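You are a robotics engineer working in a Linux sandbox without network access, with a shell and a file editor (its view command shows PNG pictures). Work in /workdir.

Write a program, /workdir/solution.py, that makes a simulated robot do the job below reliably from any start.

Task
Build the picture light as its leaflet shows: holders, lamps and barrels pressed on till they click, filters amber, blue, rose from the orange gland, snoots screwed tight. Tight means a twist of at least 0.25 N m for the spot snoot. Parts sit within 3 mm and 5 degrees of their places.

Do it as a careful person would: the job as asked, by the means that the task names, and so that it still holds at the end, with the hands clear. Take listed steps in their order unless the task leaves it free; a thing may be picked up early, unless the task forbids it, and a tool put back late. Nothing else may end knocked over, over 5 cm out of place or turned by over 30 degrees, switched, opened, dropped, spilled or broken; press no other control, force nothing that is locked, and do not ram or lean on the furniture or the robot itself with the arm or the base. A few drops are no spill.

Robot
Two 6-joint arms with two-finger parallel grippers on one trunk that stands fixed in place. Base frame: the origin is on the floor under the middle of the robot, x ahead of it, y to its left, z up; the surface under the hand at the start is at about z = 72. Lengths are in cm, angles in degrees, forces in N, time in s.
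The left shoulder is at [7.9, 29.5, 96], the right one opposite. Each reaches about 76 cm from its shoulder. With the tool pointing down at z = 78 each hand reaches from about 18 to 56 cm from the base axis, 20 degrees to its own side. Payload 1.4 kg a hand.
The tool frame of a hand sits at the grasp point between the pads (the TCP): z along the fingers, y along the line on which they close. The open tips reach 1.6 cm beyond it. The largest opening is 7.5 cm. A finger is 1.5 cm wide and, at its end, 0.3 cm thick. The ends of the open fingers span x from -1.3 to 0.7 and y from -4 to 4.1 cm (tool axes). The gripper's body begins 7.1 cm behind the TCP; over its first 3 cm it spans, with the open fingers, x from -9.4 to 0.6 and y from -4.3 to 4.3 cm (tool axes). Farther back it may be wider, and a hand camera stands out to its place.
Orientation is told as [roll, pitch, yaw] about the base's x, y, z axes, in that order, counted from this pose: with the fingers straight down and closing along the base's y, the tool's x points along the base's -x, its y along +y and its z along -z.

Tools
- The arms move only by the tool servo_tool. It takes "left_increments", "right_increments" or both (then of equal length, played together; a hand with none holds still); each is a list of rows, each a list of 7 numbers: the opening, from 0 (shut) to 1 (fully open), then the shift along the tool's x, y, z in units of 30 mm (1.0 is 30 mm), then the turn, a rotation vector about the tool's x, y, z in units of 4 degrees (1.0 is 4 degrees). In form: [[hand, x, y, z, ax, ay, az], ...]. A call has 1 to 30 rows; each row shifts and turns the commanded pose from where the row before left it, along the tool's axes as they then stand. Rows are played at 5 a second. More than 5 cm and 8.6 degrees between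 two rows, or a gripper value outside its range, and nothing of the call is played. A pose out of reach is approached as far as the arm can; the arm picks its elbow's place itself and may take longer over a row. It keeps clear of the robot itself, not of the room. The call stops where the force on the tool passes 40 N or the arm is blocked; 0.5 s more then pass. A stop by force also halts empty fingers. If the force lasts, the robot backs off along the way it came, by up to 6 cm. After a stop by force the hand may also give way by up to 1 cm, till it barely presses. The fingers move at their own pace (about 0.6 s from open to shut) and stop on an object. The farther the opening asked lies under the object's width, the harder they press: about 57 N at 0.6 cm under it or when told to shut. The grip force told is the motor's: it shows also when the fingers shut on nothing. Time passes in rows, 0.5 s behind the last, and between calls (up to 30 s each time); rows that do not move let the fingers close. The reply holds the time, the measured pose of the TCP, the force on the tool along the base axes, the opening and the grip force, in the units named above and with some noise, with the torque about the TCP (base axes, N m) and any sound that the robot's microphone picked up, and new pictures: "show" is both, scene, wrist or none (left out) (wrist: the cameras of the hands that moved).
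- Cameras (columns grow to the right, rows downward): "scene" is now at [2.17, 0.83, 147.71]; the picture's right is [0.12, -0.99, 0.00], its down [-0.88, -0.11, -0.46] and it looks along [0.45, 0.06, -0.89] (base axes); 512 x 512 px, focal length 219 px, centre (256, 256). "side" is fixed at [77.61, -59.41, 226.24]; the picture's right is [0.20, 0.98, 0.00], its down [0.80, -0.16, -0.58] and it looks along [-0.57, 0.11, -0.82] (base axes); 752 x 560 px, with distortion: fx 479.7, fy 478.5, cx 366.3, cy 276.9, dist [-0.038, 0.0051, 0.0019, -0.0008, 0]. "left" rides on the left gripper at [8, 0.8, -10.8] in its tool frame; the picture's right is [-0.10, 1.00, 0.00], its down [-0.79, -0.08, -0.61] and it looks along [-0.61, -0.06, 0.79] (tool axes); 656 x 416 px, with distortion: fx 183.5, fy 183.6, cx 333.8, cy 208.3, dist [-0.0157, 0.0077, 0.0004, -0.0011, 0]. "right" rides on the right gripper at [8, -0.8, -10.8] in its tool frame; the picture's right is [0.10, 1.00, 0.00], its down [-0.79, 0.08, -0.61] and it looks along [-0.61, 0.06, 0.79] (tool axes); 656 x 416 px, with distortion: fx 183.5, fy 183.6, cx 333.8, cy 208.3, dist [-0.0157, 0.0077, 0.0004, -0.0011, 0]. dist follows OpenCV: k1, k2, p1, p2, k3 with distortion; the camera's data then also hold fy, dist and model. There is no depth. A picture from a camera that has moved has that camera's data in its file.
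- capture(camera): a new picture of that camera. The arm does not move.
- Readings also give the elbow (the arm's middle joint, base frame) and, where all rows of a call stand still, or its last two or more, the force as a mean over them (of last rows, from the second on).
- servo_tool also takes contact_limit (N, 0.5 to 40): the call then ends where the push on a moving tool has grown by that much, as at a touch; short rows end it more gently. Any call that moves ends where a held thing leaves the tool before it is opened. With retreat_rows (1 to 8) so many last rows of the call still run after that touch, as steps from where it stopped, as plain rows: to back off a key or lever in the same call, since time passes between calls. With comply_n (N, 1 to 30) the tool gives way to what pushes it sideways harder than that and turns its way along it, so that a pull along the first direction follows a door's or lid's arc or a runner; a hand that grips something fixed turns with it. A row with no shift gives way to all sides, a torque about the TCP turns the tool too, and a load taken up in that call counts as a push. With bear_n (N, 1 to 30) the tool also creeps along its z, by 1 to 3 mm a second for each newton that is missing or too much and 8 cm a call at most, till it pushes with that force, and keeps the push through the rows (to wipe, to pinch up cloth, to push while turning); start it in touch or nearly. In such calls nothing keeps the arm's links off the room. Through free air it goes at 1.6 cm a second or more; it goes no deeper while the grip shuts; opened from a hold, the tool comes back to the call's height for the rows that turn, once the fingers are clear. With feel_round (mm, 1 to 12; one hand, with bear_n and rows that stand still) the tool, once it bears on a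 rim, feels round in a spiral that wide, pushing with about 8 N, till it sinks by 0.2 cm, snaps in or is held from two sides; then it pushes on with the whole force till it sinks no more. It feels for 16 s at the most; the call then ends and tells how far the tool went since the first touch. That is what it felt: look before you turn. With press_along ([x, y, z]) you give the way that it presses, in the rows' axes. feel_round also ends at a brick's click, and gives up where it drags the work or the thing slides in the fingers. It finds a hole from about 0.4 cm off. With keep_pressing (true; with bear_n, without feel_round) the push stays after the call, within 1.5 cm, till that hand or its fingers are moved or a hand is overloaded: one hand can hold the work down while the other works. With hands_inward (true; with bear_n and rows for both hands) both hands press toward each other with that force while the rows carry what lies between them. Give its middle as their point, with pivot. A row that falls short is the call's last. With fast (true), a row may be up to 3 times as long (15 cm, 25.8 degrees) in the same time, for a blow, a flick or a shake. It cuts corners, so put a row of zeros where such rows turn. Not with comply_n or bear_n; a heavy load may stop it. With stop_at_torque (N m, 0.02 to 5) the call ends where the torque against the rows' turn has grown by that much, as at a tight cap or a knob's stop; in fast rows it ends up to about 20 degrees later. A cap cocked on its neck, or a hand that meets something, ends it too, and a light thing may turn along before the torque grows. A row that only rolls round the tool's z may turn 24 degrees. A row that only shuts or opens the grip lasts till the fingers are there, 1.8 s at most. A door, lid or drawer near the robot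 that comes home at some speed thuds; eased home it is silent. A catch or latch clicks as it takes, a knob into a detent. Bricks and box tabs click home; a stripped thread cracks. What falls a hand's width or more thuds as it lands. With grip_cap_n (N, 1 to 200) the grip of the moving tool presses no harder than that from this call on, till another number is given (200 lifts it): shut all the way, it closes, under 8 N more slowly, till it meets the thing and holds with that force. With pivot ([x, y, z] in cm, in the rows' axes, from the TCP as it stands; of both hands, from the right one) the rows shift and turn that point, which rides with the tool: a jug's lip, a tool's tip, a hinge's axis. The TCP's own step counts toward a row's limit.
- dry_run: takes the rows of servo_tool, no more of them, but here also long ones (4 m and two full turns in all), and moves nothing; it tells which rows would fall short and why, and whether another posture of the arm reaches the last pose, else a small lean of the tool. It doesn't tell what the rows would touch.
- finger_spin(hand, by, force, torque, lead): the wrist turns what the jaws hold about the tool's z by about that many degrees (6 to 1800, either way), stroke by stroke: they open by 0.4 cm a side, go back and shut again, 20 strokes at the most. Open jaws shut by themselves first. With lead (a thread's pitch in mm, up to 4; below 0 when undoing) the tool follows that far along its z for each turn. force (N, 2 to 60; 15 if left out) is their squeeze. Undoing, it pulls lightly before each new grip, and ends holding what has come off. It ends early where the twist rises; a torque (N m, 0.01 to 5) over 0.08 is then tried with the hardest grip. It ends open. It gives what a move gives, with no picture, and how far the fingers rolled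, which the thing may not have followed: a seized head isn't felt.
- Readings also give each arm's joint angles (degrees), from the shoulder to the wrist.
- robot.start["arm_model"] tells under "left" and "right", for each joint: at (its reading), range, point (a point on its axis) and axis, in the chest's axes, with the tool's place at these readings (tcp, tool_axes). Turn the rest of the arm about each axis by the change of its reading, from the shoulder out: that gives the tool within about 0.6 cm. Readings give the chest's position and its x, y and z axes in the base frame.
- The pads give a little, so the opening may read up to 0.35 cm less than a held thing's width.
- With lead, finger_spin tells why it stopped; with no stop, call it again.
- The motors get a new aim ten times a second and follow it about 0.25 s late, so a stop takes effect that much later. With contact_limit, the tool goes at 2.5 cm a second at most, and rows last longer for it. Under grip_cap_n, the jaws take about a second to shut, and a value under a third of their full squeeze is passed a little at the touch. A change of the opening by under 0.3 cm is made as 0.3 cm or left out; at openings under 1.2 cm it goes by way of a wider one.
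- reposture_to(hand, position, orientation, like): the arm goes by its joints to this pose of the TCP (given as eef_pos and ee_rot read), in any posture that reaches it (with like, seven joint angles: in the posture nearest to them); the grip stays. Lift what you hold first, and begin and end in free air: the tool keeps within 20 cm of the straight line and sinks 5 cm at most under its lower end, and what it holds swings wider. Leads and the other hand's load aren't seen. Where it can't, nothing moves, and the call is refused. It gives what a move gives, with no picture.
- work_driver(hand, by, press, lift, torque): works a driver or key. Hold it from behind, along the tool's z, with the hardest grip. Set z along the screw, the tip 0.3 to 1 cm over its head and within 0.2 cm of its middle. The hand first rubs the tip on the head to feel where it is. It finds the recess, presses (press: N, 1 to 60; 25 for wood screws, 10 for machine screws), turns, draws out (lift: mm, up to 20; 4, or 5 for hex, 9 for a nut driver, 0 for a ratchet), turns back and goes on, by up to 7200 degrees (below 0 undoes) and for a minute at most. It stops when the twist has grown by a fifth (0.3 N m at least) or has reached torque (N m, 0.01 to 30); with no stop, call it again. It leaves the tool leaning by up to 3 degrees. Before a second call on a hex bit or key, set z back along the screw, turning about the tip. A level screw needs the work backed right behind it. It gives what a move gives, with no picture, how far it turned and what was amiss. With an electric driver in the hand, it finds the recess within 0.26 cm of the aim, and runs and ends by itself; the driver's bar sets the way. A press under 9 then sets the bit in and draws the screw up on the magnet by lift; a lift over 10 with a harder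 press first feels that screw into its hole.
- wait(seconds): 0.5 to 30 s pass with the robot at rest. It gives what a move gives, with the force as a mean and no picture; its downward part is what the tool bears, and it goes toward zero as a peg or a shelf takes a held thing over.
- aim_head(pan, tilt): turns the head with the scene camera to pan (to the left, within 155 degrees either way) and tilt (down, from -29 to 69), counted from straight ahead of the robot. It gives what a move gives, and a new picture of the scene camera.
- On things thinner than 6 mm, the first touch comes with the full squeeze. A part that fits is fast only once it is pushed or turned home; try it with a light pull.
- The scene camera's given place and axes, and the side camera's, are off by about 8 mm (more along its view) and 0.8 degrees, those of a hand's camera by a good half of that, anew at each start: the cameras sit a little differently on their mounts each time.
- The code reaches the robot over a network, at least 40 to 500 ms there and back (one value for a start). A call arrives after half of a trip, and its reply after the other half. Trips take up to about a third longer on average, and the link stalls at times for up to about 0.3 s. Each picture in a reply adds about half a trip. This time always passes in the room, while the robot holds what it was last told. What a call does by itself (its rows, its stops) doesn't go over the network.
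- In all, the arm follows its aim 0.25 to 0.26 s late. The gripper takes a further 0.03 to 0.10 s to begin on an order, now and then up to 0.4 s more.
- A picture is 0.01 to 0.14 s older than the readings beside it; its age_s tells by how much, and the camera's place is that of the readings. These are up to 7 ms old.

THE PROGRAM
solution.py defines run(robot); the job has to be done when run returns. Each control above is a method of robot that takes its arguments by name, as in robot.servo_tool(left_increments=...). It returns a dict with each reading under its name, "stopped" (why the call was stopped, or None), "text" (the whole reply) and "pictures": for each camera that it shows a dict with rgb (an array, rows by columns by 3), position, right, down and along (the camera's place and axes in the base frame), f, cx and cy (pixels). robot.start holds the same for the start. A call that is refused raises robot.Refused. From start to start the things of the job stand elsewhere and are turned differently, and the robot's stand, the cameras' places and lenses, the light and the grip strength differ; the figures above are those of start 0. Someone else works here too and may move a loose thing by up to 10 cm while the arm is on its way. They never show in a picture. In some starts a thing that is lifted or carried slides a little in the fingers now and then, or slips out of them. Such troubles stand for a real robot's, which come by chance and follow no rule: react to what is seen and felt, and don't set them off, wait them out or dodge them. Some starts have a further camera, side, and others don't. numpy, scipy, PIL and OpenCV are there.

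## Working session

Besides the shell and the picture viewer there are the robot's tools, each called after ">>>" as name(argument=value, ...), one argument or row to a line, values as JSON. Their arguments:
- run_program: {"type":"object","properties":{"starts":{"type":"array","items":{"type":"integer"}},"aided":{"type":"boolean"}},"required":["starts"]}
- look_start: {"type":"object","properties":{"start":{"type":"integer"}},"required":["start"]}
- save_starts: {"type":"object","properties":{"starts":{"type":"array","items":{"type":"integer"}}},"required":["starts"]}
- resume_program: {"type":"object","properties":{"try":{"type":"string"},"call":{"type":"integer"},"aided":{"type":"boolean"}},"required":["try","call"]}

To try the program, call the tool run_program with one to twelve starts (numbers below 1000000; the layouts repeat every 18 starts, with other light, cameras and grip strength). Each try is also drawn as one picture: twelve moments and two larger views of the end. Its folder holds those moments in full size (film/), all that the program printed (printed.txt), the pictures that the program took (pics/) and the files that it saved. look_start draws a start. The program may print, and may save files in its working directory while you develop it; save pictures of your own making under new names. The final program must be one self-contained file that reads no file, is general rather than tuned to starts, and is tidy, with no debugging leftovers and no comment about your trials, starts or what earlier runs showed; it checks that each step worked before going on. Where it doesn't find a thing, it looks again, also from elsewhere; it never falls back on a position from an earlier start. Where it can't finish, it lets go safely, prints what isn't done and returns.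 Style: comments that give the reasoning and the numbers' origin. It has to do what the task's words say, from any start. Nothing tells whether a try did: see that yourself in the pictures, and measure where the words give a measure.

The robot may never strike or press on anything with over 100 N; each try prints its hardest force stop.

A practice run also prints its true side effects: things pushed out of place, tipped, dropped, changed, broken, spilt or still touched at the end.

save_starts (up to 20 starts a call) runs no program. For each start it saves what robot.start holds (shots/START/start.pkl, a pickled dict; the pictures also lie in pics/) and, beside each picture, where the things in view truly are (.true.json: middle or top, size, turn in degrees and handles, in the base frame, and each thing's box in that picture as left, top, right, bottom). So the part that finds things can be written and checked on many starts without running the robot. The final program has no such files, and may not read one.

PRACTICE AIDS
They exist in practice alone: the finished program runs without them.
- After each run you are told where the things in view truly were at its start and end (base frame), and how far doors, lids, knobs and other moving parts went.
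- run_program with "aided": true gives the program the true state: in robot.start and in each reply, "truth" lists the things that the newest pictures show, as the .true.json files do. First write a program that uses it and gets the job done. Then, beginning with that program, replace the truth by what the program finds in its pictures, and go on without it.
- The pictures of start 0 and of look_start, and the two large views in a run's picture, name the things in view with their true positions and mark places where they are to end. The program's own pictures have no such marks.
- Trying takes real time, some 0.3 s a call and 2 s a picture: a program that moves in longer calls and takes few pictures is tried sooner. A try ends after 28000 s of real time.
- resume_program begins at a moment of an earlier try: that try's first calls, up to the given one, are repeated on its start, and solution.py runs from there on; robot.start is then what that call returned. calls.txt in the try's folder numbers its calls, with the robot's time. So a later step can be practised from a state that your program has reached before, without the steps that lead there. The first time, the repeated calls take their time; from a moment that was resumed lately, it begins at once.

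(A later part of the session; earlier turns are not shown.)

View /workdir/dev/m.png

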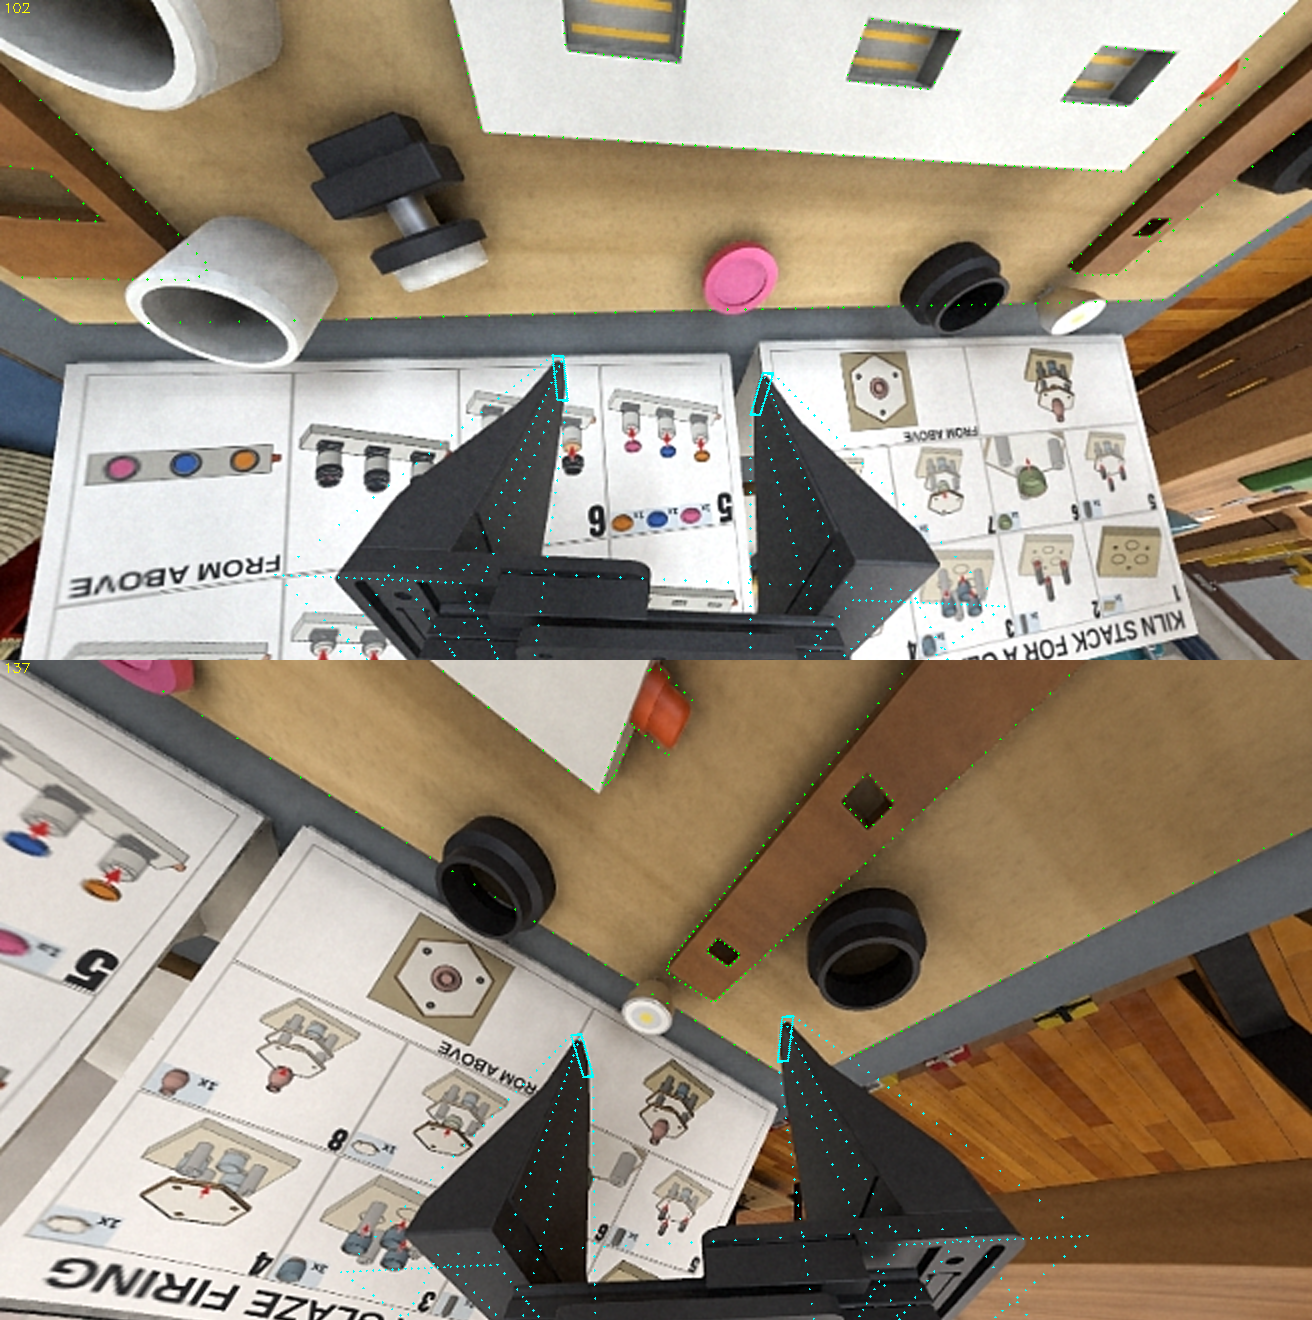

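```bash
cd /workdir; ls; ls dev dev/src; wc -l dev/src/*
```

```text
dev
pics
runs
shots
solution.py
start0
dev:
ba.pkl
ba.py
base0.py
base1.py
base2.py
fitarm.py
geo1.pkl
geo1.py
kin.py
lay.py
lay2.py
lib.py
m.png
m2.png
mk.sh
mont.py
ortho.py
scenes0.png
scenes1.png
sfm.py
src
stiff.py
tagm.py
tracks.pkl

dev/src:
00_head.py
10_kin.py
20_solids.py
25_shapes.py
27_hand.py
30_view.py
40_arm.py
    7 dev/src/00_head.py
  132 dev/src/10_kin.py
  115 dev/src/20_solids.py
   14 dev/src/25_shapes.py
    5 dev/src/27_hand.py
  152 dev/src/30_view.py
   62 dev/src/40_arm.py
  487 total
```

```bash
cd /workdir/dev; for f in src/*.py; do echo "#### $f"; cat $f; done
```

```text
#### src/00_head.py
"""Build the three-spot picture light with two soft arms and their hand cameras."""
import cv2
import numpy as np
from scipy.optimize import least_squares
from scipy.spatial import ConvexHull
from scipy.spatial.transform import Rotation

#### src/10_kin.py

# ---------------------------------------------------------------------------
# Poses and arm kinematics (cm and degrees; a pose is a 4 x 4 matrix)
# ---------------------------------------------------------------------------

X, Y, Z = np.eye(3)
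FINGERS_DOWN = np.diag([-1.0, 1.0, -1.0])


def turn(axis, degrees):
    """Rotation matrix (or a stack of them) about the axis numbered 0, 1 or 2."""
    angle = np.radians(degrees)
    i, j = (axis + 1) % 3, (axis + 2) % 3
    matrix = np.zeros(np.shape(angle) + (3, 3))
    matrix[..., axis, axis] = 1
    matrix[..., i, i] = matrix[..., j, j] = np.cos(angle)
    matrix[..., j, i] = np.sin(angle)
    matrix[..., i, j] = -np.sin(angle)
    return matrix


def from_vector(degrees):
    return Rotation.from_rotvec(np.radians(degrees)).as_matrix()


def to_vector(matrix):
    return np.degrees(Rotation.from_matrix(matrix).as_rotvec())


def pose(place=(0, 0, 0), rotation=np.eye(3)):
    place, rotation = np.asarray(place, float), np.asarray(rotation, float)
    result = np.zeros(np.broadcast_shapes(place.shape[:-1], rotation.shape[:-2]) + (4, 4))
    result[..., :3, :3], result[..., :3, 3], result[..., 3, 3] = rotation, place, 1
    return result


def inverse(frame):
    back = np.swapaxes(frame[..., :3, :3], -1, -2)
    return pose(-(back @ frame[..., :3, 3:])[..., 0], back)


def apply(frame, points):
    return points @ np.swapaxes(frame[..., :3, :3], -1, -2) + frame[..., None, :3, 3]


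def shifted(frame, shift):
    return pose(shift) @ frame


def nudged(frame, step):
    """The frame moved by step[:3] and turned about its own origin by step[3:]."""
    return pose(frame[:3, 3] + step[:3], from_vector(step[3:]) @ frame[:3, :3])


def between(first, last, share):
    rotation = from_vector(share * to_vector(last[:3, :3] @ first[:3, :3].T))
    return pose(first[:3, 3] + share * (last[:3, 3] - first[:3, 3]), rotation @ first[:3, :3])


def unit(vectors):
    return vectors / np.maximum(np.linalg.norm(vectors, axis=-1, keepdims=True), 1e-9)


def wrapped(angle, period=360.0):
    return (angle + period / 2) % period - period / 2


def heading(vector):
    return np.degrees(np.arctan2(vector[..., 1], vector[..., 0]))


def angle_between(first, second):
    return np.degrees(np.arccos(np.clip(np.sum(unit(first) * unit(second), -1), -1, 1)))


# The links, read from robot.start["arm_model"] with the upper arm upright and the
# fingers down. Joints are counted alike on both arms: swing, shoulder, elbow, wrist
# pitch, wrist tilt, roll; the three pitch joints as the robot reads them.
LINKS = np.array([[0, 0, 0], [2, 0, 0], [0, 0, 26.4], [24.5, 0, 6], [0, 0, -7.4], [0, 0, 0]])
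JOINT_AXES = (2, 1, 1, 1, 0, 2)
JOINT_ZERO = np.array([0, 0, 90, 90, 0, 0])
TOOL_IN_WRIST = np.array([-4.4, 0, -16.63])
# The joints' ranges less 5 degrees for the errors of the readings. The elbow stays 22
# degrees short of straight, where the robot's own solver begins to cut poses short.
JOINT_LOW = np.array([-100, -30, 36, -83, -70, -112])
JOINT_HIGH = np.array([100, 110, 168, 83, 70, 112])


def joint_frames(base, joints):
    """The frames of the six joints and of the tool; joints may be a stack."""
    frame, frames = pose(base), []
    for k, (link, axis) in enumerate(zip(LINKS, JOINT_AXES)):
        frame = frame @ pose(link, turn(axis, joints[..., k] - JOINT_ZERO[k]))
        frames.append(frame)
    return frames + [frame @ pose(TOOL_IN_WRIST, FINGERS_DOWN)]


def forward(base, joints):
    return joint_frames(base, np.asarray(joints, float))[-1]


def backward(base, tool):
    """Closed-form inverse kinematics, elbow up; out of reach, the elbow comes out straight."""
    wrist_axes = tool[..., :3, :3] @ FINGERS_DOWN
    wrist = tool[..., :3, 3] - wrist_axes @ TOOL_IN_WRIST - base
    swing = heading(wrist)
    local = turn(2, -swing) @ wrist_axes
    pitch = np.arctan2(local[..., 0, 2], local[..., 2, 2])
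    tilt = -np.arcsin(np.clip(local[..., 1, 2], -1, 1))
    roll = np.arctan2(local[..., 1, 0], local[..., 1, 1])
    out = np.hypot(wrist[..., 0], wrist[..., 1]) - LINKS[1, 0] - LINKS[4, 2] * np.sin(pitch)
    up = wrist[..., 2] - LINKS[4, 2] * np.cos(pitch)
    upper, fore = LINKS[2, 2], np.linalg.norm(LINKS[3])
    bend = np.arccos(np.clip((out**2 + up**2 - upper**2 - fore**2) / (2 * upper * fore), -1, 1))
    shoulder = np.arctan2(out, up) - np.arctan2(fore * np.sin(bend), upper + fore * np.cos(bend))
    elbow = bend + np.arctan2(LINKS[3, 2], LINKS[3, 0])
    rest = np.degrees([shoulder, elbow, np.pi + pitch - shoulder - elbow, tilt, roll])
    return np.stack([swing, *rest], -1)


def joint_room(joints):
    """Degrees left to the nearest end of a joint's range (negative: out of reach)."""
    return np.minimum(joints - JOINT_LOW, JOINT_HIGH - joints).min(-1)


def jacobian(base, joints, point):
    """Shift of a point on the hand (cm) and turn of the hand (degrees) per joint degree."""
    frames = joint_frames(base, joints)
    axes = np.array([frame[:3, axis] for frame, axis in zip(frames, JOINT_AXES)])
    levers = point - np.array([frame[:3, 3] for frame in frames[:6]])
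    return np.vstack([np.radians(np.cross(axes, levers)).T, axes.T])

#### src/20_solids.py

# ---------------------------------------------------------------------------
# Solid models: they say what a camera should see and what a hand would hit
# ---------------------------------------------------------------------------

(UNKNOWN, HAND, WOOD, RACK, TABLE, BLACK, WHITE, GREY, METAL, HOLE, LED, GLAND,
 AMBER, BLUE, ROSE, LENS) = range(16)


class Solid:
    """A convex solid round the given corners, less any convex holes."""

    def __init__(self, corners, side, top=None, holes=(), smooth=False):
        self.corners, self.holes = np.asarray(corners, float), list(holes)
        hull = ConvexHull(self.corners)
        _, first, face = np.unique(hull.equations.round(5) + 0.0, axis=0,
                                   return_index=True, return_inverse=True)
        self.normals, self.offsets = hull.equations[first, :3], hull.equations[first, 3]
        self.paints = np.where(self.normals[:, 2] > 0.999, side if top is None else top, side)
        self.side, self.smooth = side, smooth
        ends, faces = [], []
        for i, neighbours in enumerate(hull.neighbors):
            for j in neighbours[(neighbours > i) & (face[neighbours] != face[i])]:
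                ends.append(np.intersect1d(hull.simplices[i], hull.simplices[j]))
                faces.append((face[i], face[j]))
        self.edge_ends, self.edge_faces = self.corners[np.array(ends)], np.array(faces)
        self.middle = (self.corners.min(0) + self.corners.max(0)) / 2
        self.radius = np.linalg.norm(self.corners - self.middle, axis=1).max()

    def crossing(self, eye, rays):
        """Where rays from the eye enter and leave the solid, and the face they enter by."""
        slope = rays @ self.normals.T
        reach = -(self.normals @ eye + self.offsets) / np.where(np.abs(slope) < 1e-9, 1e-9, slope)
        entering = np.where(slope < -1e-9, reach, -np.inf)
        return entering.max(1), np.where(slope >= -1e-9, reach, np.inf).min(1), entering.argmax(1)

    def hit(self, eye, rays):
        near, far, face = self.crossing(eye, rays)
        paint = self.paints[face]
        for hole in self.holes:
            start, end, _ = hole.crossing(eye, rays)
            inside = (start <= near) & (near < end)
            near, paint = np.where(inside, end, near), np.where(inside, hole.side, paint)
        return np.where((near < far) & (near > 0), near, np.inf), paint

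    def distance(self, points):
        """A lower bound of the distance from the solid (negative inside)."""
        return (points @ self.normals.T + self.offsets).max(-1)

    def edges(self, eye):
        """The ends of the edges that may show from the eye."""
        facing = (self.normals @ eye + self.offsets > 0)[self.edge_faces]
        paints = self.paints[self.edge_faces]
        shown = (facing[:, 0] != facing[:, 1]) | (facing[:, 0] & (paints[:, 0] != paints[:, 1]))
        flat = np.abs(self.edge_ends[:, 0, 2] - self.edge_ends[:, 1, 2]) < 1e-6
        ends = [self.edge_ends[shown | (facing.any(1) & flat)]]
        for hole in self.holes:
            rim = np.all(hole.edge_ends[:, :, 2] >= self.corners[:, 2].max(), 1)
            ends.append(np.minimum(hole.edge_ends[rim], [np.inf, np.inf, self.corners[:, 2].max()]))
        return np.concatenate(ends)


def block(length, width, low, high, side, top=None, holes=(), at=(0, 0)):
    corners = [(at[0] + x * length / 2, at[1] + y * width / 2, z)
               for x in (-1, 1) for y in (-1, 1) for z in (low, high)]
    return Solid(corners, side, top, holes)


def drum(rings, side, top=None, holes=(), sides=24):
    """A solid of revolution through rings of (diameter, height)."""
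    angles = np.arange(sides) * 2 * np.pi / sides
    # The polygon's sides and corners lie equally far inside and outside the circle.
    scale = 1 / (1 + np.cos(np.pi / sides))
    corners = [(diameter * scale * np.cos(a), diameter * scale * np.sin(a), z)
               for diameter, z in rings for a in angles]
    return Solid(corners, side, top, holes)


def cylinder(diameter, low, high, side, top=None, holes=()):
    return drum([(diameter, low), (diameter, high)], side, top, holes)


class Thing:
    """A kind of thing at a pose; a part's origin is the middle of its underside."""

    def __init__(self, kind, frame, solids=None):
        self.kind, self.frame = kind, frame
        self.solids = SHAPES[kind] if solids is None else solids

    def at(self, frame):
        return Thing(self.kind, frame, self.solids)

    def distance(self, points):
        local = (points - self.frame[:3, 3]) @ self.frame[:3, :3]
        return np.min([solid.distance(local) for solid in self.solids], 0)


def cast(eye, rays, things):
    """Distance, paint and number of the thing that each unit ray meets first."""
    depth = np.full(len(rays), np.inf)
    paint, owner = np.full(len(rays), UNKNOWN), np.full(len(rays), -1)
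    for number, thing in enumerate(things):
        axes = thing.frame[:3, :3]
        own_eye, own_rays = (eye - thing.frame[:3, 3]) @ axes, rays @ axes
        for solid in thing.solids:
            towards = solid.middle - own_eye
            aimed = np.flatnonzero(towards @ towards - np.maximum(own_rays @ towards, 0)**2
                                   < solid.radius**2)
            if len(aimed):
                near, colour = solid.hit(own_eye, own_rays[aimed])
                closer = near < depth[aimed]
                chosen = aimed[closer]
                depth[chosen], paint[chosen], owner[chosen] = near[closer], colour[closer], number
    return depth, paint, owner

#### src/25_shapes.py

def bar_shape(l=33.0, w=6.8, h=2.6, sl=3.9, sw=2.1, pitch=11.0):
    slots = [block(sl, sw, h - 1.0, 3, HOLE, at=(x, 0)) for x in (-pitch, 0, pitch)]
    return [block(l, w, 0, h, GREY, WHITE, slots), block(1.8, 1.5, 0.55, 2.05, GLAND, at=(-l / 2 - 0.9, 0))]


def board_shape(l=79.6, w=31.6, rh=0.8, x1=34.6, w1=6.0, l1=26.0, y1=0.0, x2=-26.0, w2=4.0, l2=26.0, y2=0.0,
                a1=4.0, b1=2.2, a2=1.7, b2=1.3, p=10.0):
    return [block(l, w, -1.2, 0, WOOD),
            block(w1, l1, 0, rh, RACK, at=(x1, y1), holes=[block(a1, b1, 0.05, 2, HOLE, at=(x1, y1 + y)) for y in (-p, 0, p)]),
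            block(w2, l2, 0, rh, RACK, at=(x2, y2), holes=[block(a2, b2, 0.05, 2, HOLE, at=(x2, y2 + y)) for y in (-p, 0, p)])]


SHAPES = {"bar": bar_shape(), "board": board_shape()}
#### src/27_hand.py

def hand_solids(width):
    return [Solid([(x, s * (width / 2 + y), z) for x, y, z in
                   [(0.7, 0, 1.6), (-1.3, 0, 1.6), (0.7, .4, 1.6), (-1.3, .4, 1.6), (0.7, 0, -7), (0.7, 3.2, -7), (-8, 0, -7), (-8, 3.2, -7)]], HAND) for s in (-1, 1)] + [
        block(10.2, 10, -11, -6.8, HAND, at=(-4.3, 0)), block(7, 7, -22, -11, HAND, at=(-4.4, 0))]
#### src/30_view.py

# ---------------------------------------------------------------------------
# Pictures, and fitting a model's edges to them
# ---------------------------------------------------------------------------

# Usual colours of the paints. Only the direction of the change from one to another is
# used, so the light does not matter. Paints that mirror or vary are left out.
COLOURS = np.full((16, 3), np.nan)
for _paint, _colour in {
        HAND: (45, 45, 48), WOOD: (165, 135, 88), RACK: (130, 82, 50), TABLE: (95, 103, 112),
        BLACK: (35, 35, 37), WHITE: (215, 215, 213), GREY: (160, 156, 150), HOLE: (85, 80, 72),
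        LED: (200, 180, 80), GLAND: (190, 70, 25), AMBER: (225, 130, 35), BLUE: (40, 100, 190),
        ROSE: (230, 100, 160)}.items():
    COLOURS[_paint] = _colour


class View:
    """One picture of a hand camera, with the readings that tell where it was taken."""

    def __init__(self, arm, picture, state):
        self.arm, self.state, self.rgb = arm, state, picture["rgb"]
        self.focal = np.array([picture["f"], picture.get("fy", picture["f"])])
        self.centre = np.array([picture["cx"], picture["cy"]])
        self.lens = np.array(picture.get("dist", np.zeros(5)), float)
        self.size = np.array(self.rgb.shape[1::-1])
        self.place()

    def place(self):
        self.tool = self.arm.true_pose(self.state)
        self.camera = self.tool @ self.arm.mount()
        self.hand = Thing("hand", self.tool, hand_solids(self.state.width))

    @property
    def eye(self):
        return self.camera[:3, 3]

    def bent(self, flat):
        k1, k2, p1, p2, k3 = self.lens
        x, y = flat[..., 0], flat[..., 1]
        r2 = np.minimum(x * x + y * y, 6.0)  # the picture's corners are at 4.7
        radial = 1 + r2 * (k1 + r2 * (k2 + r2 * k3))
        return np.stack([x * radial + 2 * p1 * x * y + p2 * (r2 + 2 * x * x),
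                         y * radial + p1 * (r2 + 2 * y * y) + 2 * p2 * x * y], -1)

    def pixels(self, points, camera=None):
        camera = self.camera if camera is None else camera
        local = (points - camera[:3, 3]) @ camera[:3, :3]
        # The given centre counts from the pixels' corners, arrays from their middles.
        return (self.bent(local[..., :2] / np.maximum(local[..., 2:], 1e-3)) * self.focal
                + self.centre - HALF_PIXEL)

    def rays(self, pixels):
        wanted = (pixels + HALF_PIXEL - self.centre) / self.focal
        flat = wanted.copy()
        for _ in range(5):
            flat += 0.9 * (wanted - self.bent(flat))
        return unit(np.concatenate([flat, np.ones(flat.shape[:-1] + (1,))], -1)) @ self.camera[:3, :3].T

    def inside(self, pixels, border=0):
        return np.all((pixels >= border) & (pixels <= self.size - 1 - border), -1)

    def sample(self, pixels):
        spots = pixels.reshape(len(pixels), -1, 2).astype(np.float32)
        values = cv2.remap(self.rgb.astype(np.float32), spots, None, cv2.INTER_CUBIC,
                           borderMode=cv2.BORDER_REPLICATE)
        return values.reshape(pixels.shape[:-1] + (3,))


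HALF_PIXEL = 0.5


class Edges:
    """The model edges of a thing that show in a view, and where the picture has them."""

    def __init__(self, view, thing, others, reach, spacing=3.0):
        self.view = view
        self.points, self.normals, self.change = self.expected(view, thing, others, spacing)
        self.shown = len(self.points)
        self.targets = np.zeros((0, 2))
        if self.shown:
            self.search(view.pixels(apply(thing.frame, self.points)), reach)

    @staticmethod
    def expected(view, thing, others, spacing):
        own_eye = (view.eye - thing.frame[:3, 3]) @ thing.frame[:3, :3]
        ends = np.concatenate([solid.edges(own_eye) for solid in thing.solids])
        along = ends[:, 1] - ends[:, 0]
        distance = np.linalg.norm(ends.mean(1) - own_eye, axis=1)
        counts = np.linalg.norm(along, axis=1) / distance * view.focal[0] / spacing
        counts = np.clip(np.round(counts), 1, 60).astype(int)
        edge = np.repeat(np.arange(len(ends)), counts)
        share = (np.arange(len(edge)) - np.repeat(np.cumsum(counts) - counts, counts) + 0.5) / counts[edge]
        points = ends[edge, 0] + share[:, None] * along[edge]
        placed = apply(thing.frame, points)
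        pixels = view.pixels(placed)
        tangent = view.pixels(apply(thing.frame, points + 0.02 * unit(along[edge]))) - pixels
        keep = view.inside(pixels, 4)
        points, placed, pixels = points[keep], placed[keep], pixels[keep]
        normals = unit(tangent[keep][:, ::-1] * [1, -1])
        # An edge counts if it is the nearest thing on its ray, with one paint on either
        # side of it for some pixels, so that no neighbouring edge draws it aside.
        steps = np.array([-1.8, -0.3, 0.3, 1.8])
        rays = view.rays((pixels + steps[:, None, None] * normals).reshape(-1, 2))
        depth, paint, owner = (a.reshape(4, -1) for a in cast(view.eye, rays, [thing, view.hand, *others]))
        nearest = np.minimum(depth[1], depth[2])
        keep = ((np.abs(nearest - np.linalg.norm(placed - view.eye, axis=1)) < 0.015 * nearest + 0.1)
                & (paint[1] != paint[2]) & (paint[0] == paint[1]) & (paint[2] == paint[3])
                & ~(paint == HAND).any(0) & (owner[1:3] == 0).any(0))
        return points[keep], normals[keep], (COLOURS[paint[2]] - COLOURS[paint[1]])[keep]

    def search(self, pixels, reach):
        steps = np.arange(-reach - 1, reach + 1.1, 0.5)
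        across = steps[:, None, None] * self.normals[:, None, None]
        sideways = np.array([-1, 0, 1])[:, None] * (self.normals[:, ::-1] * [1, -1])[:, None, None]
        profile = self.view.sample(pixels[:, None, None] + across + sideways).mean(2)
        slope = profile[:, 2:] - profile[:, :-2]
        known = np.isfinite(self.change[:, :1])
        strength = np.where(known, np.sum(slope * unit(np.nan_to_num(self.change))[:, None], -1),
                            np.linalg.norm(slope, axis=-1))
        left, middle, right = strength[:, :-2], strength[:, 1:-1], strength[:, 2:]
        peaks = np.where((middle >= left) & (middle > right), middle, 0)
        best = np.argmax(peaks * np.exp(-0.5 * (steps[2:-2] / reach)**2), 1)
        left, middle, right, peak = (a[np.arange(len(best)), best] for a in (left, middle, right, peaks))
        offset = steps[2:-2][best] + 0.25 * (right - left) / np.maximum(2 * middle - left - right, 1e-6)
        found = peak > 9  # grey levels a pixel; the grain stays under this
        self.points, self.normals = self.points[found], self.normals[found]
        self.targets = pixels[found] + offset[found, None] * self.normals

    def misses(self, frame, camera=None):
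        """How many pixels the edges of the thing at this pose lie off those found."""
        return np.sum((self.view.pixels(apply(frame, self.points), camera) - self.targets) * self.normals, -1)


def robust_step(misses, start, spread, scale, prior=None):
    """Improve the numbers in `start` so that misses(numbers), in pixels, gets small.

    Misses over `scale` count less and less. The numbers are drawn to `prior` (else to
    where they begin) within `spread`. Returns the numbers and their covariance.
    """
    numbers = np.array(start, float)
    prior = numbers.copy() if prior is None else prior
    now = misses(numbers)
    slopes = np.stack([misses(numbers + step) - now for step in 1e-3 * np.eye(len(numbers))], 1) / 1e-3
    step = np.zeros(len(numbers))
    for _ in range(6):
        # An edge point is good to 0.3 px, but neighbours err together: count it as 1 px.
        weights = 1 / (1 + ((now + slopes @ step) / scale)**2)**2
        weights *= min(1.0, 1.0 / scale)**2
        covariance = np.linalg.inv((slopes.T * weights) @ slopes + np.diag(1 / spread**2))
        step = -covariance @ ((slopes.T * weights) @ now + (numbers - prior) / spread**2)
    return numbers + step, covariance

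#### src/40_arm.py

# ---------------------------------------------------------------------------
# The arms: what the readings truly mean
# ---------------------------------------------------------------------------

# The true joints differ from the read ones by an offset, found anew at each start, and by
# two small terms that belong to the build (fitted to camera poses): a sag under the weight
# that a joint carries, in degrees per N m, and a share of the joint's lag behind its aim.
SAG = np.array([0, 0.04, 0, 0.4, 0, 0])
PLAY = np.array([-0.44, -0.05, -0.03, -0.02, -0.16, -0.12])
LINK_WEIGHTS = np.array([14.7, 9.8, 4.4, 3.9, 7.8])  # N


def sag(base, joints):
    frames = joint_frames(base, joints)
    at = [frame[:3, 3] for frame in frames]
    middles = np.array([(at[1] + at[2]) / 2, (at[2] + at[3]) / 2, at[3], at[4], at[5] + 6.5 * frames[6][:3, 2]])
    torques = [np.cross(middles[max(k - 1, 0):] - at[k], -Z).T @ LINK_WEIGHTS[max(k - 1, 0):]
               @ frames[k][:3, axis] / 100 for k, axis in enumerate(JOINT_AXES)]
    return SAG * torques


def read_pose(reply, side):
    rotation = Rotation.from_euler("xyz", reply[side + "_ee_rot"], degrees=True).as_matrix()
    return pose(reply[side + "_eef_pos"], rotation @ FINGERS_DOWN)


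class State:
    """An arm's readings at one moment."""

    def __init__(self, side, base, reply, aim):
        self.read = read_pose(reply, side)
        self.joints = backward(base, self.read)
        self.lag = np.zeros(6) if aim is None else backward(base, aim) - self.joints
        self.bend = sag(base, self.joints) + PLAY * np.clip(self.lag, -1, 1)
        self.width, self.grip = reply[side + "_width"], reply[side + "_grip_force"]
        self.force = np.array(reply.get(side + "_mean force", reply[side + "_contact_force"]))
        self.torque = np.array(reply[side + "_torque"])


class ArmModel:
    """One arm's geometry with its errors: six joint offsets and the camera's mounting."""

    # Spread of the errors, from the task's notes: joints (degrees), camera (cm, degrees).
    SPREAD = np.array([2.5] * 6 + [0.45] * 3 + [0.35] * 3)

    def __init__(self, side, start):
        self.side = side
        swing_axis, shoulder = start["arm_model"][side]["point"][:2]
        self.base = np.round(start["chest position"], 1) + [*swing_axis[:2], shoulder[2]]
        picture = start["pictures"][side]
        axes = Rotation.from_matrix(np.stack([picture[k] for k in ("right", "down", "along")], 1))
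        self.given_mount = inverse(read_pose(start, side)) @ pose(picture["position"], axes.as_matrix())
        self.errors = np.zeros(12)

    def true_pose(self, state, errors=None):
        errors = self.errors if errors is None else errors
        return forward(self.base, state.joints + state.bend + errors[:6])

    def mount(self, errors=None):
        return nudged(self.given_mount, (self.errors if errors is None else errors)[6:])
```

```bash
cd /workdir/dev; cat lib.py; echo ------; cat geo1.py; echo -----; cat mk.sh; echo -----; cat base1.py; echo ----; cat base2.py
```

```text
import glob,os,sys,pickle
_d='/workdir/dev/src'
for _f in sorted(glob.glob(_d+'/*.py')): exec(compile(open(_f).read(),_f,'exec'))
np.set_printoptions(precision=2,suppress=True,linewidth=200)
def load_old(run,tags=None):
    """views from an experiment log"""
    log=pickle.load(open(run+'/log.pkl','rb'))
    arms={s:ArmModel(s,log[0]['rep']) for s in('left','right')};V=[]
    for i,e in enumerate(log):
        if i and (tags is None or e.get('tag') in tags):
            for side,c in e['rep'].get('pictures',{}).items():
                if side in arms:
                    v=View(arms[side],c,State(side,arms[side].base,e['rep'],pose(*e['cmd'][side][:2])));v.i=i;v.entry=e;V.append(v)
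    return log,arms,V
def overlay(view,things,others=(),scale=3,crop=None,found=None,label=None):
    im=cv2.resize(view.rgb[...,::-1],None,fx=scale,fy=scale,interpolation=cv2.INTER_CUBIC)
    def dot(p,c):
        for x,y in (p+.5)*scale-.5: cv2.circle(im,(int(round(x*4)),int(round(y*4))),3,c,-1,cv2.LINE_8,2)
    for t in things:
        oth=[o for o in list(things)+list(others) if o is not t]
        if t.kind=='hand':
            for s in t.solids:
                for a,b in s.edge_ends: dot(np.clip(view.pixels(apply(t.frame,np.linspace(a,b,25))),-9,999),(255,255,0))
            continue
        p,n,c=Edges.expected(view,t,oth,3.0)
        dot(view.pixels(apply(t.frame,p)),(0,255,0))
    for e in found or []: dot(e.targets,(0,0,255))
    if crop is not None:
        x0,y0,x1,y1=[int(c) for c in crop];P=300*scale
        im=cv2.copyMakeBorder(im,P,P,P,P,0)[P+y0*scale:P+y1*scale,P+x0*scale:P+x1*scale].copy()
    cv2.putText(im,str(getattr(view,'i','')) if label is None else label,(3,12),0,.45,(0,255,255))
    return im
def sheet(ims,cols,out='/workdir/dev/m.png'):
    h=max(i.shape[0] for i in ims);w=max(i.shape[1] for i in ims)
    W=np.zeros((h*((len(ims)+cols-1)//cols),w*cols,3),np.uint8)
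    for k,i in enumerate(ims): W[k//cols*h:k//cols*h+i.shape[0],k%cols*w:k%cols*w+i.shape[1]]=i
    cv2.imwrite(out,W)
def corner_fit(view_things,fn,dims,free,move,x0,sp,its,extra=None):
    pass
------
exec(open('/workdir/dev/lib.py').read())
import inspect,time
HALF_PIXEL=float(sys.argv[1])
log,arms,V=load_old('runs/005_start0',['cal'])
arms['left'].errors[:6]=[-.33,.33,.09,-1.12,.09,.08]; arms['right'].errors[:6]=[-1.27,.24,.2,-.57,2.55,-3.21]
arms['left'].errors[6:9]=arms['left'].given_mount[:3,:3]@[-.4,.31,.44];arms['right'].errors[6:9]=arms['right'].given_mount[:3,:3]@[.11,.4,.21]
def defaults(f): return {k:v.default for k,v in inspect.signature(f).parameters.items()}
db,dd=defaults(bar_shape),defaults(board_shape);kb=[k for k in db if k!='h'];kd=list(dd)
x=np.r_[arms['left'].errors,arms['right'].errors,35.2,4.9,-89,32.6,4.9,-89,73.2,[db[k] for k in kb],[dd[k] for k in kd],PLAY,SAG,0,0]
n=len(x);o=31+len(kb)+len(kd)
def things(x):
    return [Thing('bar',pose([x[24],x[25],x[30]],turn(2,x[26])),bar_shape(**dict(zip(kb,x[31:])))),Thing('board',pose([x[27],x[28],x[30]],turn(2,x[29])),board_shape(**dict(zip(kd,x[31+len(kb):]))))]
def allc(t): return np.concatenate([s.corners for s in t.solids]+[np.minimum(h.corners,[1e9,1e9,s.corners[:,2].max()]) for s in t.solids for h in s.holes])
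def bary(t,P):
    C=allc(t);out=[]
    pairs=np.array([(i,j) for i in range(len(C)) for j in range(i) if i//8==j//8 and (np.abs(C[i]-C[j])>1e-6).sum()==1])
    A=C[pairs[:,0]];D=C[pairs[:,1]]-A
    s=np.clip(((P[:,None]-A)*D).sum(-1)/(D*D).sum(-1),0,1);k=np.linalg.norm(A+s[...,None]*D-P[:,None],axis=-1).argmin(1)
    return pairs[k],s[np.arange(len(P)),k][:,None]
for v in V: v.s0=sag(v.arm.base,v.state.joints)/np.where(SAG==0,1,SAG)
def cam(v,x):
    e=x[:12] if v.arm.side=='left' else x[12:24]
    v.state.bend=v.s0*x[o+6:o+12]+x[o:o+6]*np.clip(v.state.lag,-1,1)
    return v.arm.true_pose(v.state,e)@v.arm.mount(e)
prior=x.copy();prior[:24]=0
sp=np.r_[ArmModel.SPREAD,ArmModel.SPREAD,[5]*6,.02,[.5]*(o-31),[.1]*6,[.05,.05,.05,.3,.05,.05],1,1e-3]
for reach in (6,5,4,3,2,2,1.5,1.5):
    arms['left'].errors=x[:12];arms['right'].errors=x[12:24];T=things(x);E=[]
    for v in V:
        cam(v,x);v.place()
        for k in (0,1):
            e=Edges(v,T[k],[T[1-k]],reach,5)
            if len(e.points): e.k=k;e.b=bary(T[k],e.points);E.append(e)
    def mis(x):
        T=things(x);C=[apply(t.frame,allc(t)) for t in T];cams={id(v):cam(v,x) for v in V};out=[]
        for e in E:
            pr,s=e.b;P=C[e.k][pr[:,0]]*(1-s)+C[e.k][pr[:,1]]*s
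            out.append(((e.view.pixels(P,cams[id(e.view)])-e.targets)*e.normals).sum(1)+x[-2]*0)
        return np.concatenate(out)
    x,cov=robust_step(mis,x,sp,reach/2.5,prior);r=mis(x);print(reach,len(r),'med',np.median(abs(r)).round(3),(abs(r)<.5).mean().round(2))
print(x[:12],x[12:24],x[24:31],sep='\n');print({k:float(round(v,2)) for k,v in zip(kb+kd,x[31:])});print(x[o:])
pickle.dump(x,open('dev/geo1.pkl','wb'))
T=things(x);sheet([overlay(v,T+[v.hand],scale=2,crop=(0,0,656,330)) for v in (V[4],V[37])],1)
-----
#!/bin/bash
(sed '/^if __name__/,$d' /workdir/dev/kin.py; cat /workdir/dev/base1.py /workdir/dev/base2.py; cat) > /workdir/solution.py
-----
import pickle, os, time
np.set_printoptions(precision=2,suppress=True,linewidth=200)
LOG=[]
def save(): pickle.dump(LOG,open('log.pkl','wb'))
class World:
    def __init__(w,robot):
        w.r=robot; w.last=robot.start; w.L=Arm(w,'left'); w.R=Arm(w,'right'); LOG.append(dict(fn='start',kw={},rep=dict(robot.start),cmd={}))
    def call(w,fn,tag=None,**kw):
        r=getattr(w.r,fn)(**kw); w.last={**w.last,**r} if fn=='capture' else r
        LOG.append(dict(fn=fn,kw=kw,rep=dict(w.last),tag=tag,cmd={a.side:(a.p.copy(),a.R.copy(),a.g) for a in (w.L,w.R)}))
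        return w.last
class Arm:
    def __init__(s,w,side):
        s.w=w; s.side=side; s.p,s.R=s.read(); s.g=w.last[side+'_width']/7.5 if w.last[side+'_grip_force']<3 else 0.
        s.g=min(s.g,1.)
    def read(s):
        return np.array(s.w.last[s.side+'_eef_pos'],float), rpy(s.w.last[s.side+'_ee_rot'])
    def rows(s,p,R,g,step=3.0,astep=7.0,hold=0):
        rv=Rot.from_matrix(s.R.T@R).as_rotvec()
        n=int(max(1,np.ceil(np.linalg.norm(p-s.p)/step),np.ceil(np.degrees(np.linalg.norm(rv))/astep)))
        rows=[];Rc=s.R
        for i in range(n):
            rows.append([g,*(Rc.T@(p-s.p)/n/3),*(np.degrees(rv)/n/4)])
            Rc=Rc@Rot.from_rotvec(rv/n).as_matrix()
        rows+=[[g,0,0,0,0,0,0]]*hold
        return [[float(x) for x in r] for r in rows]
    def go(s,p=None,R=None,g=None,step=3.0,astep=7.0,hold=0,show='none',tag=None,**kw):
        p=s.p if p is None else np.array(p,float); R=s.R if R is None else R; g=s.g if g is None else g
        rows=s.rows(p,R,g,step,astep,hold)
        s.p,s.R,s.g=p,R,g
        while rows:
            c,rows=rows[:30],rows[30:]
            r=s.w.call('servo_tool',tag=tag,**{s.side+'_increments':c},show=show if not rows else 'none',**kw)
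            if r['stopped']: print('STOP',r['stopped']); break
        s.rep(tag)
        return r
    def rep(s,tag=''):
        q,Q=s.read(); r=s.w.last
        a=ik(s.side,s.R,s.p); b=ik(s.side,Q,q)
        print(len(LOG)-1,tag or '',s.side[0],'cmd',s.p,np.round(to_rpy(s.R),1),'err',q-s.p,'dq',None if a is None or b is None else b-a,'F',r[s.side+'_contact_force'],'w',r[s.side+'_width'],r[s.side+'_grip_force'],'t',r['time_s'])
        for l in r['text'].split('\n'):
            if not l.startswith(('left','right','chest','head','time_s')): print('    |',l)
    def goq(s,q,**kw):
        T=fk(s.side,q); return s.go(T[:3,3],T[:3,:3],**kw)
    def settle(s,p,R,n=3):
        for i in range(n):
            q,Q=s.read()
            s.go(s.p+(p-q),R@Q.T@s.R,hold=1)
def down(side,p,lean=0,yaw=0):
    az=np.arctan2(p[1]-(30 if side=='left' else -30),p[0]-6)
    v=np.array([-np.sin(az),np.cos(az),0])
    return rot(-np.radians(lean)*v)@rot([0,0,np.radians(yaw)])@R0
def run(robot):
    w=World(robot)
    import sys; sys.stdout=open('out.txt','w',buffering=1)
    try: main(w,w.L,w.R)
    finally: save()
----
OFF={'right':np.array([-1.27,0.24,0.2,-0.57,-2.55,3.21]),'left':np.array([0.33,0.33,0.09,-1.12,0.09,0.08])}
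BAND=np.array([.33,1.15,1.0,.75,.55,.7]); PLAY=np.array([-.44,-.05,-.03,-.02,-.16,-.12])
def sag(side,q):
    T,F=fk(side,q,True)
    pts=[(F[1][0]+F[2][0])/2,(F[2][0]+F[3][0])/2,F[3][0],F[4][0],F[5][0]+T[:3,2]*3]; ms=[1.5,1.,.45,.4,.8]
    return np.array([0,.04,0,.4,0,0])*np.array([sum(m*np.cross(x-o,[0,0,-9.81])@a/100 for f,(x,m) in enumerate(zip(pts,ms)) if f+1>=j) for j,(o,a) in enumerate(F)])
def qread(A):
    p,R=A.read(); return ik(A.side,R,p)
def qtrue(A):
    q=qread(A); c=ik(A.side,A.R,A.p); return q+OFF[A.side]+sag(A.side,q)+(0 if c is None else PLAY*np.clip(c-q,-.7,.7))
def true(A): return fk(A.side,qtrue(A))
def move(A,p,R,n=2,tag=None,show='none',**kw):
    qt=ik(A.side,R,np.array(p,float))
    for i in range(n):
        d=qt-qtrue(A)
        A.goq(qread(A)+d+BAND*np.sign(d)*(abs(d)>0.12),hold=1,tag=tag,show=show if i==n-1 else 'none',**kw)
    T=true(A); print('   true err',T[:3,3]-p,np.degrees(Rot.from_matrix(T[:3,:3]@R.T).as_rotvec()))
def truth(w,name,near):
    return min([t for t in w.last['truth'] if t['name']==name],key=lambda t:np.hypot(t['centre'][0]-near[0],t['centre'][1]-near[1]))
def lean_for(side,p,yaw,q3=50):
    for l in range(0,60):
        Q=down(side,p,l,yaw); q=ik(side,Q,np.array(p,float))
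        if q is not None and q[2]>=q3 and margin(side,Q,p)>4: return Q
```

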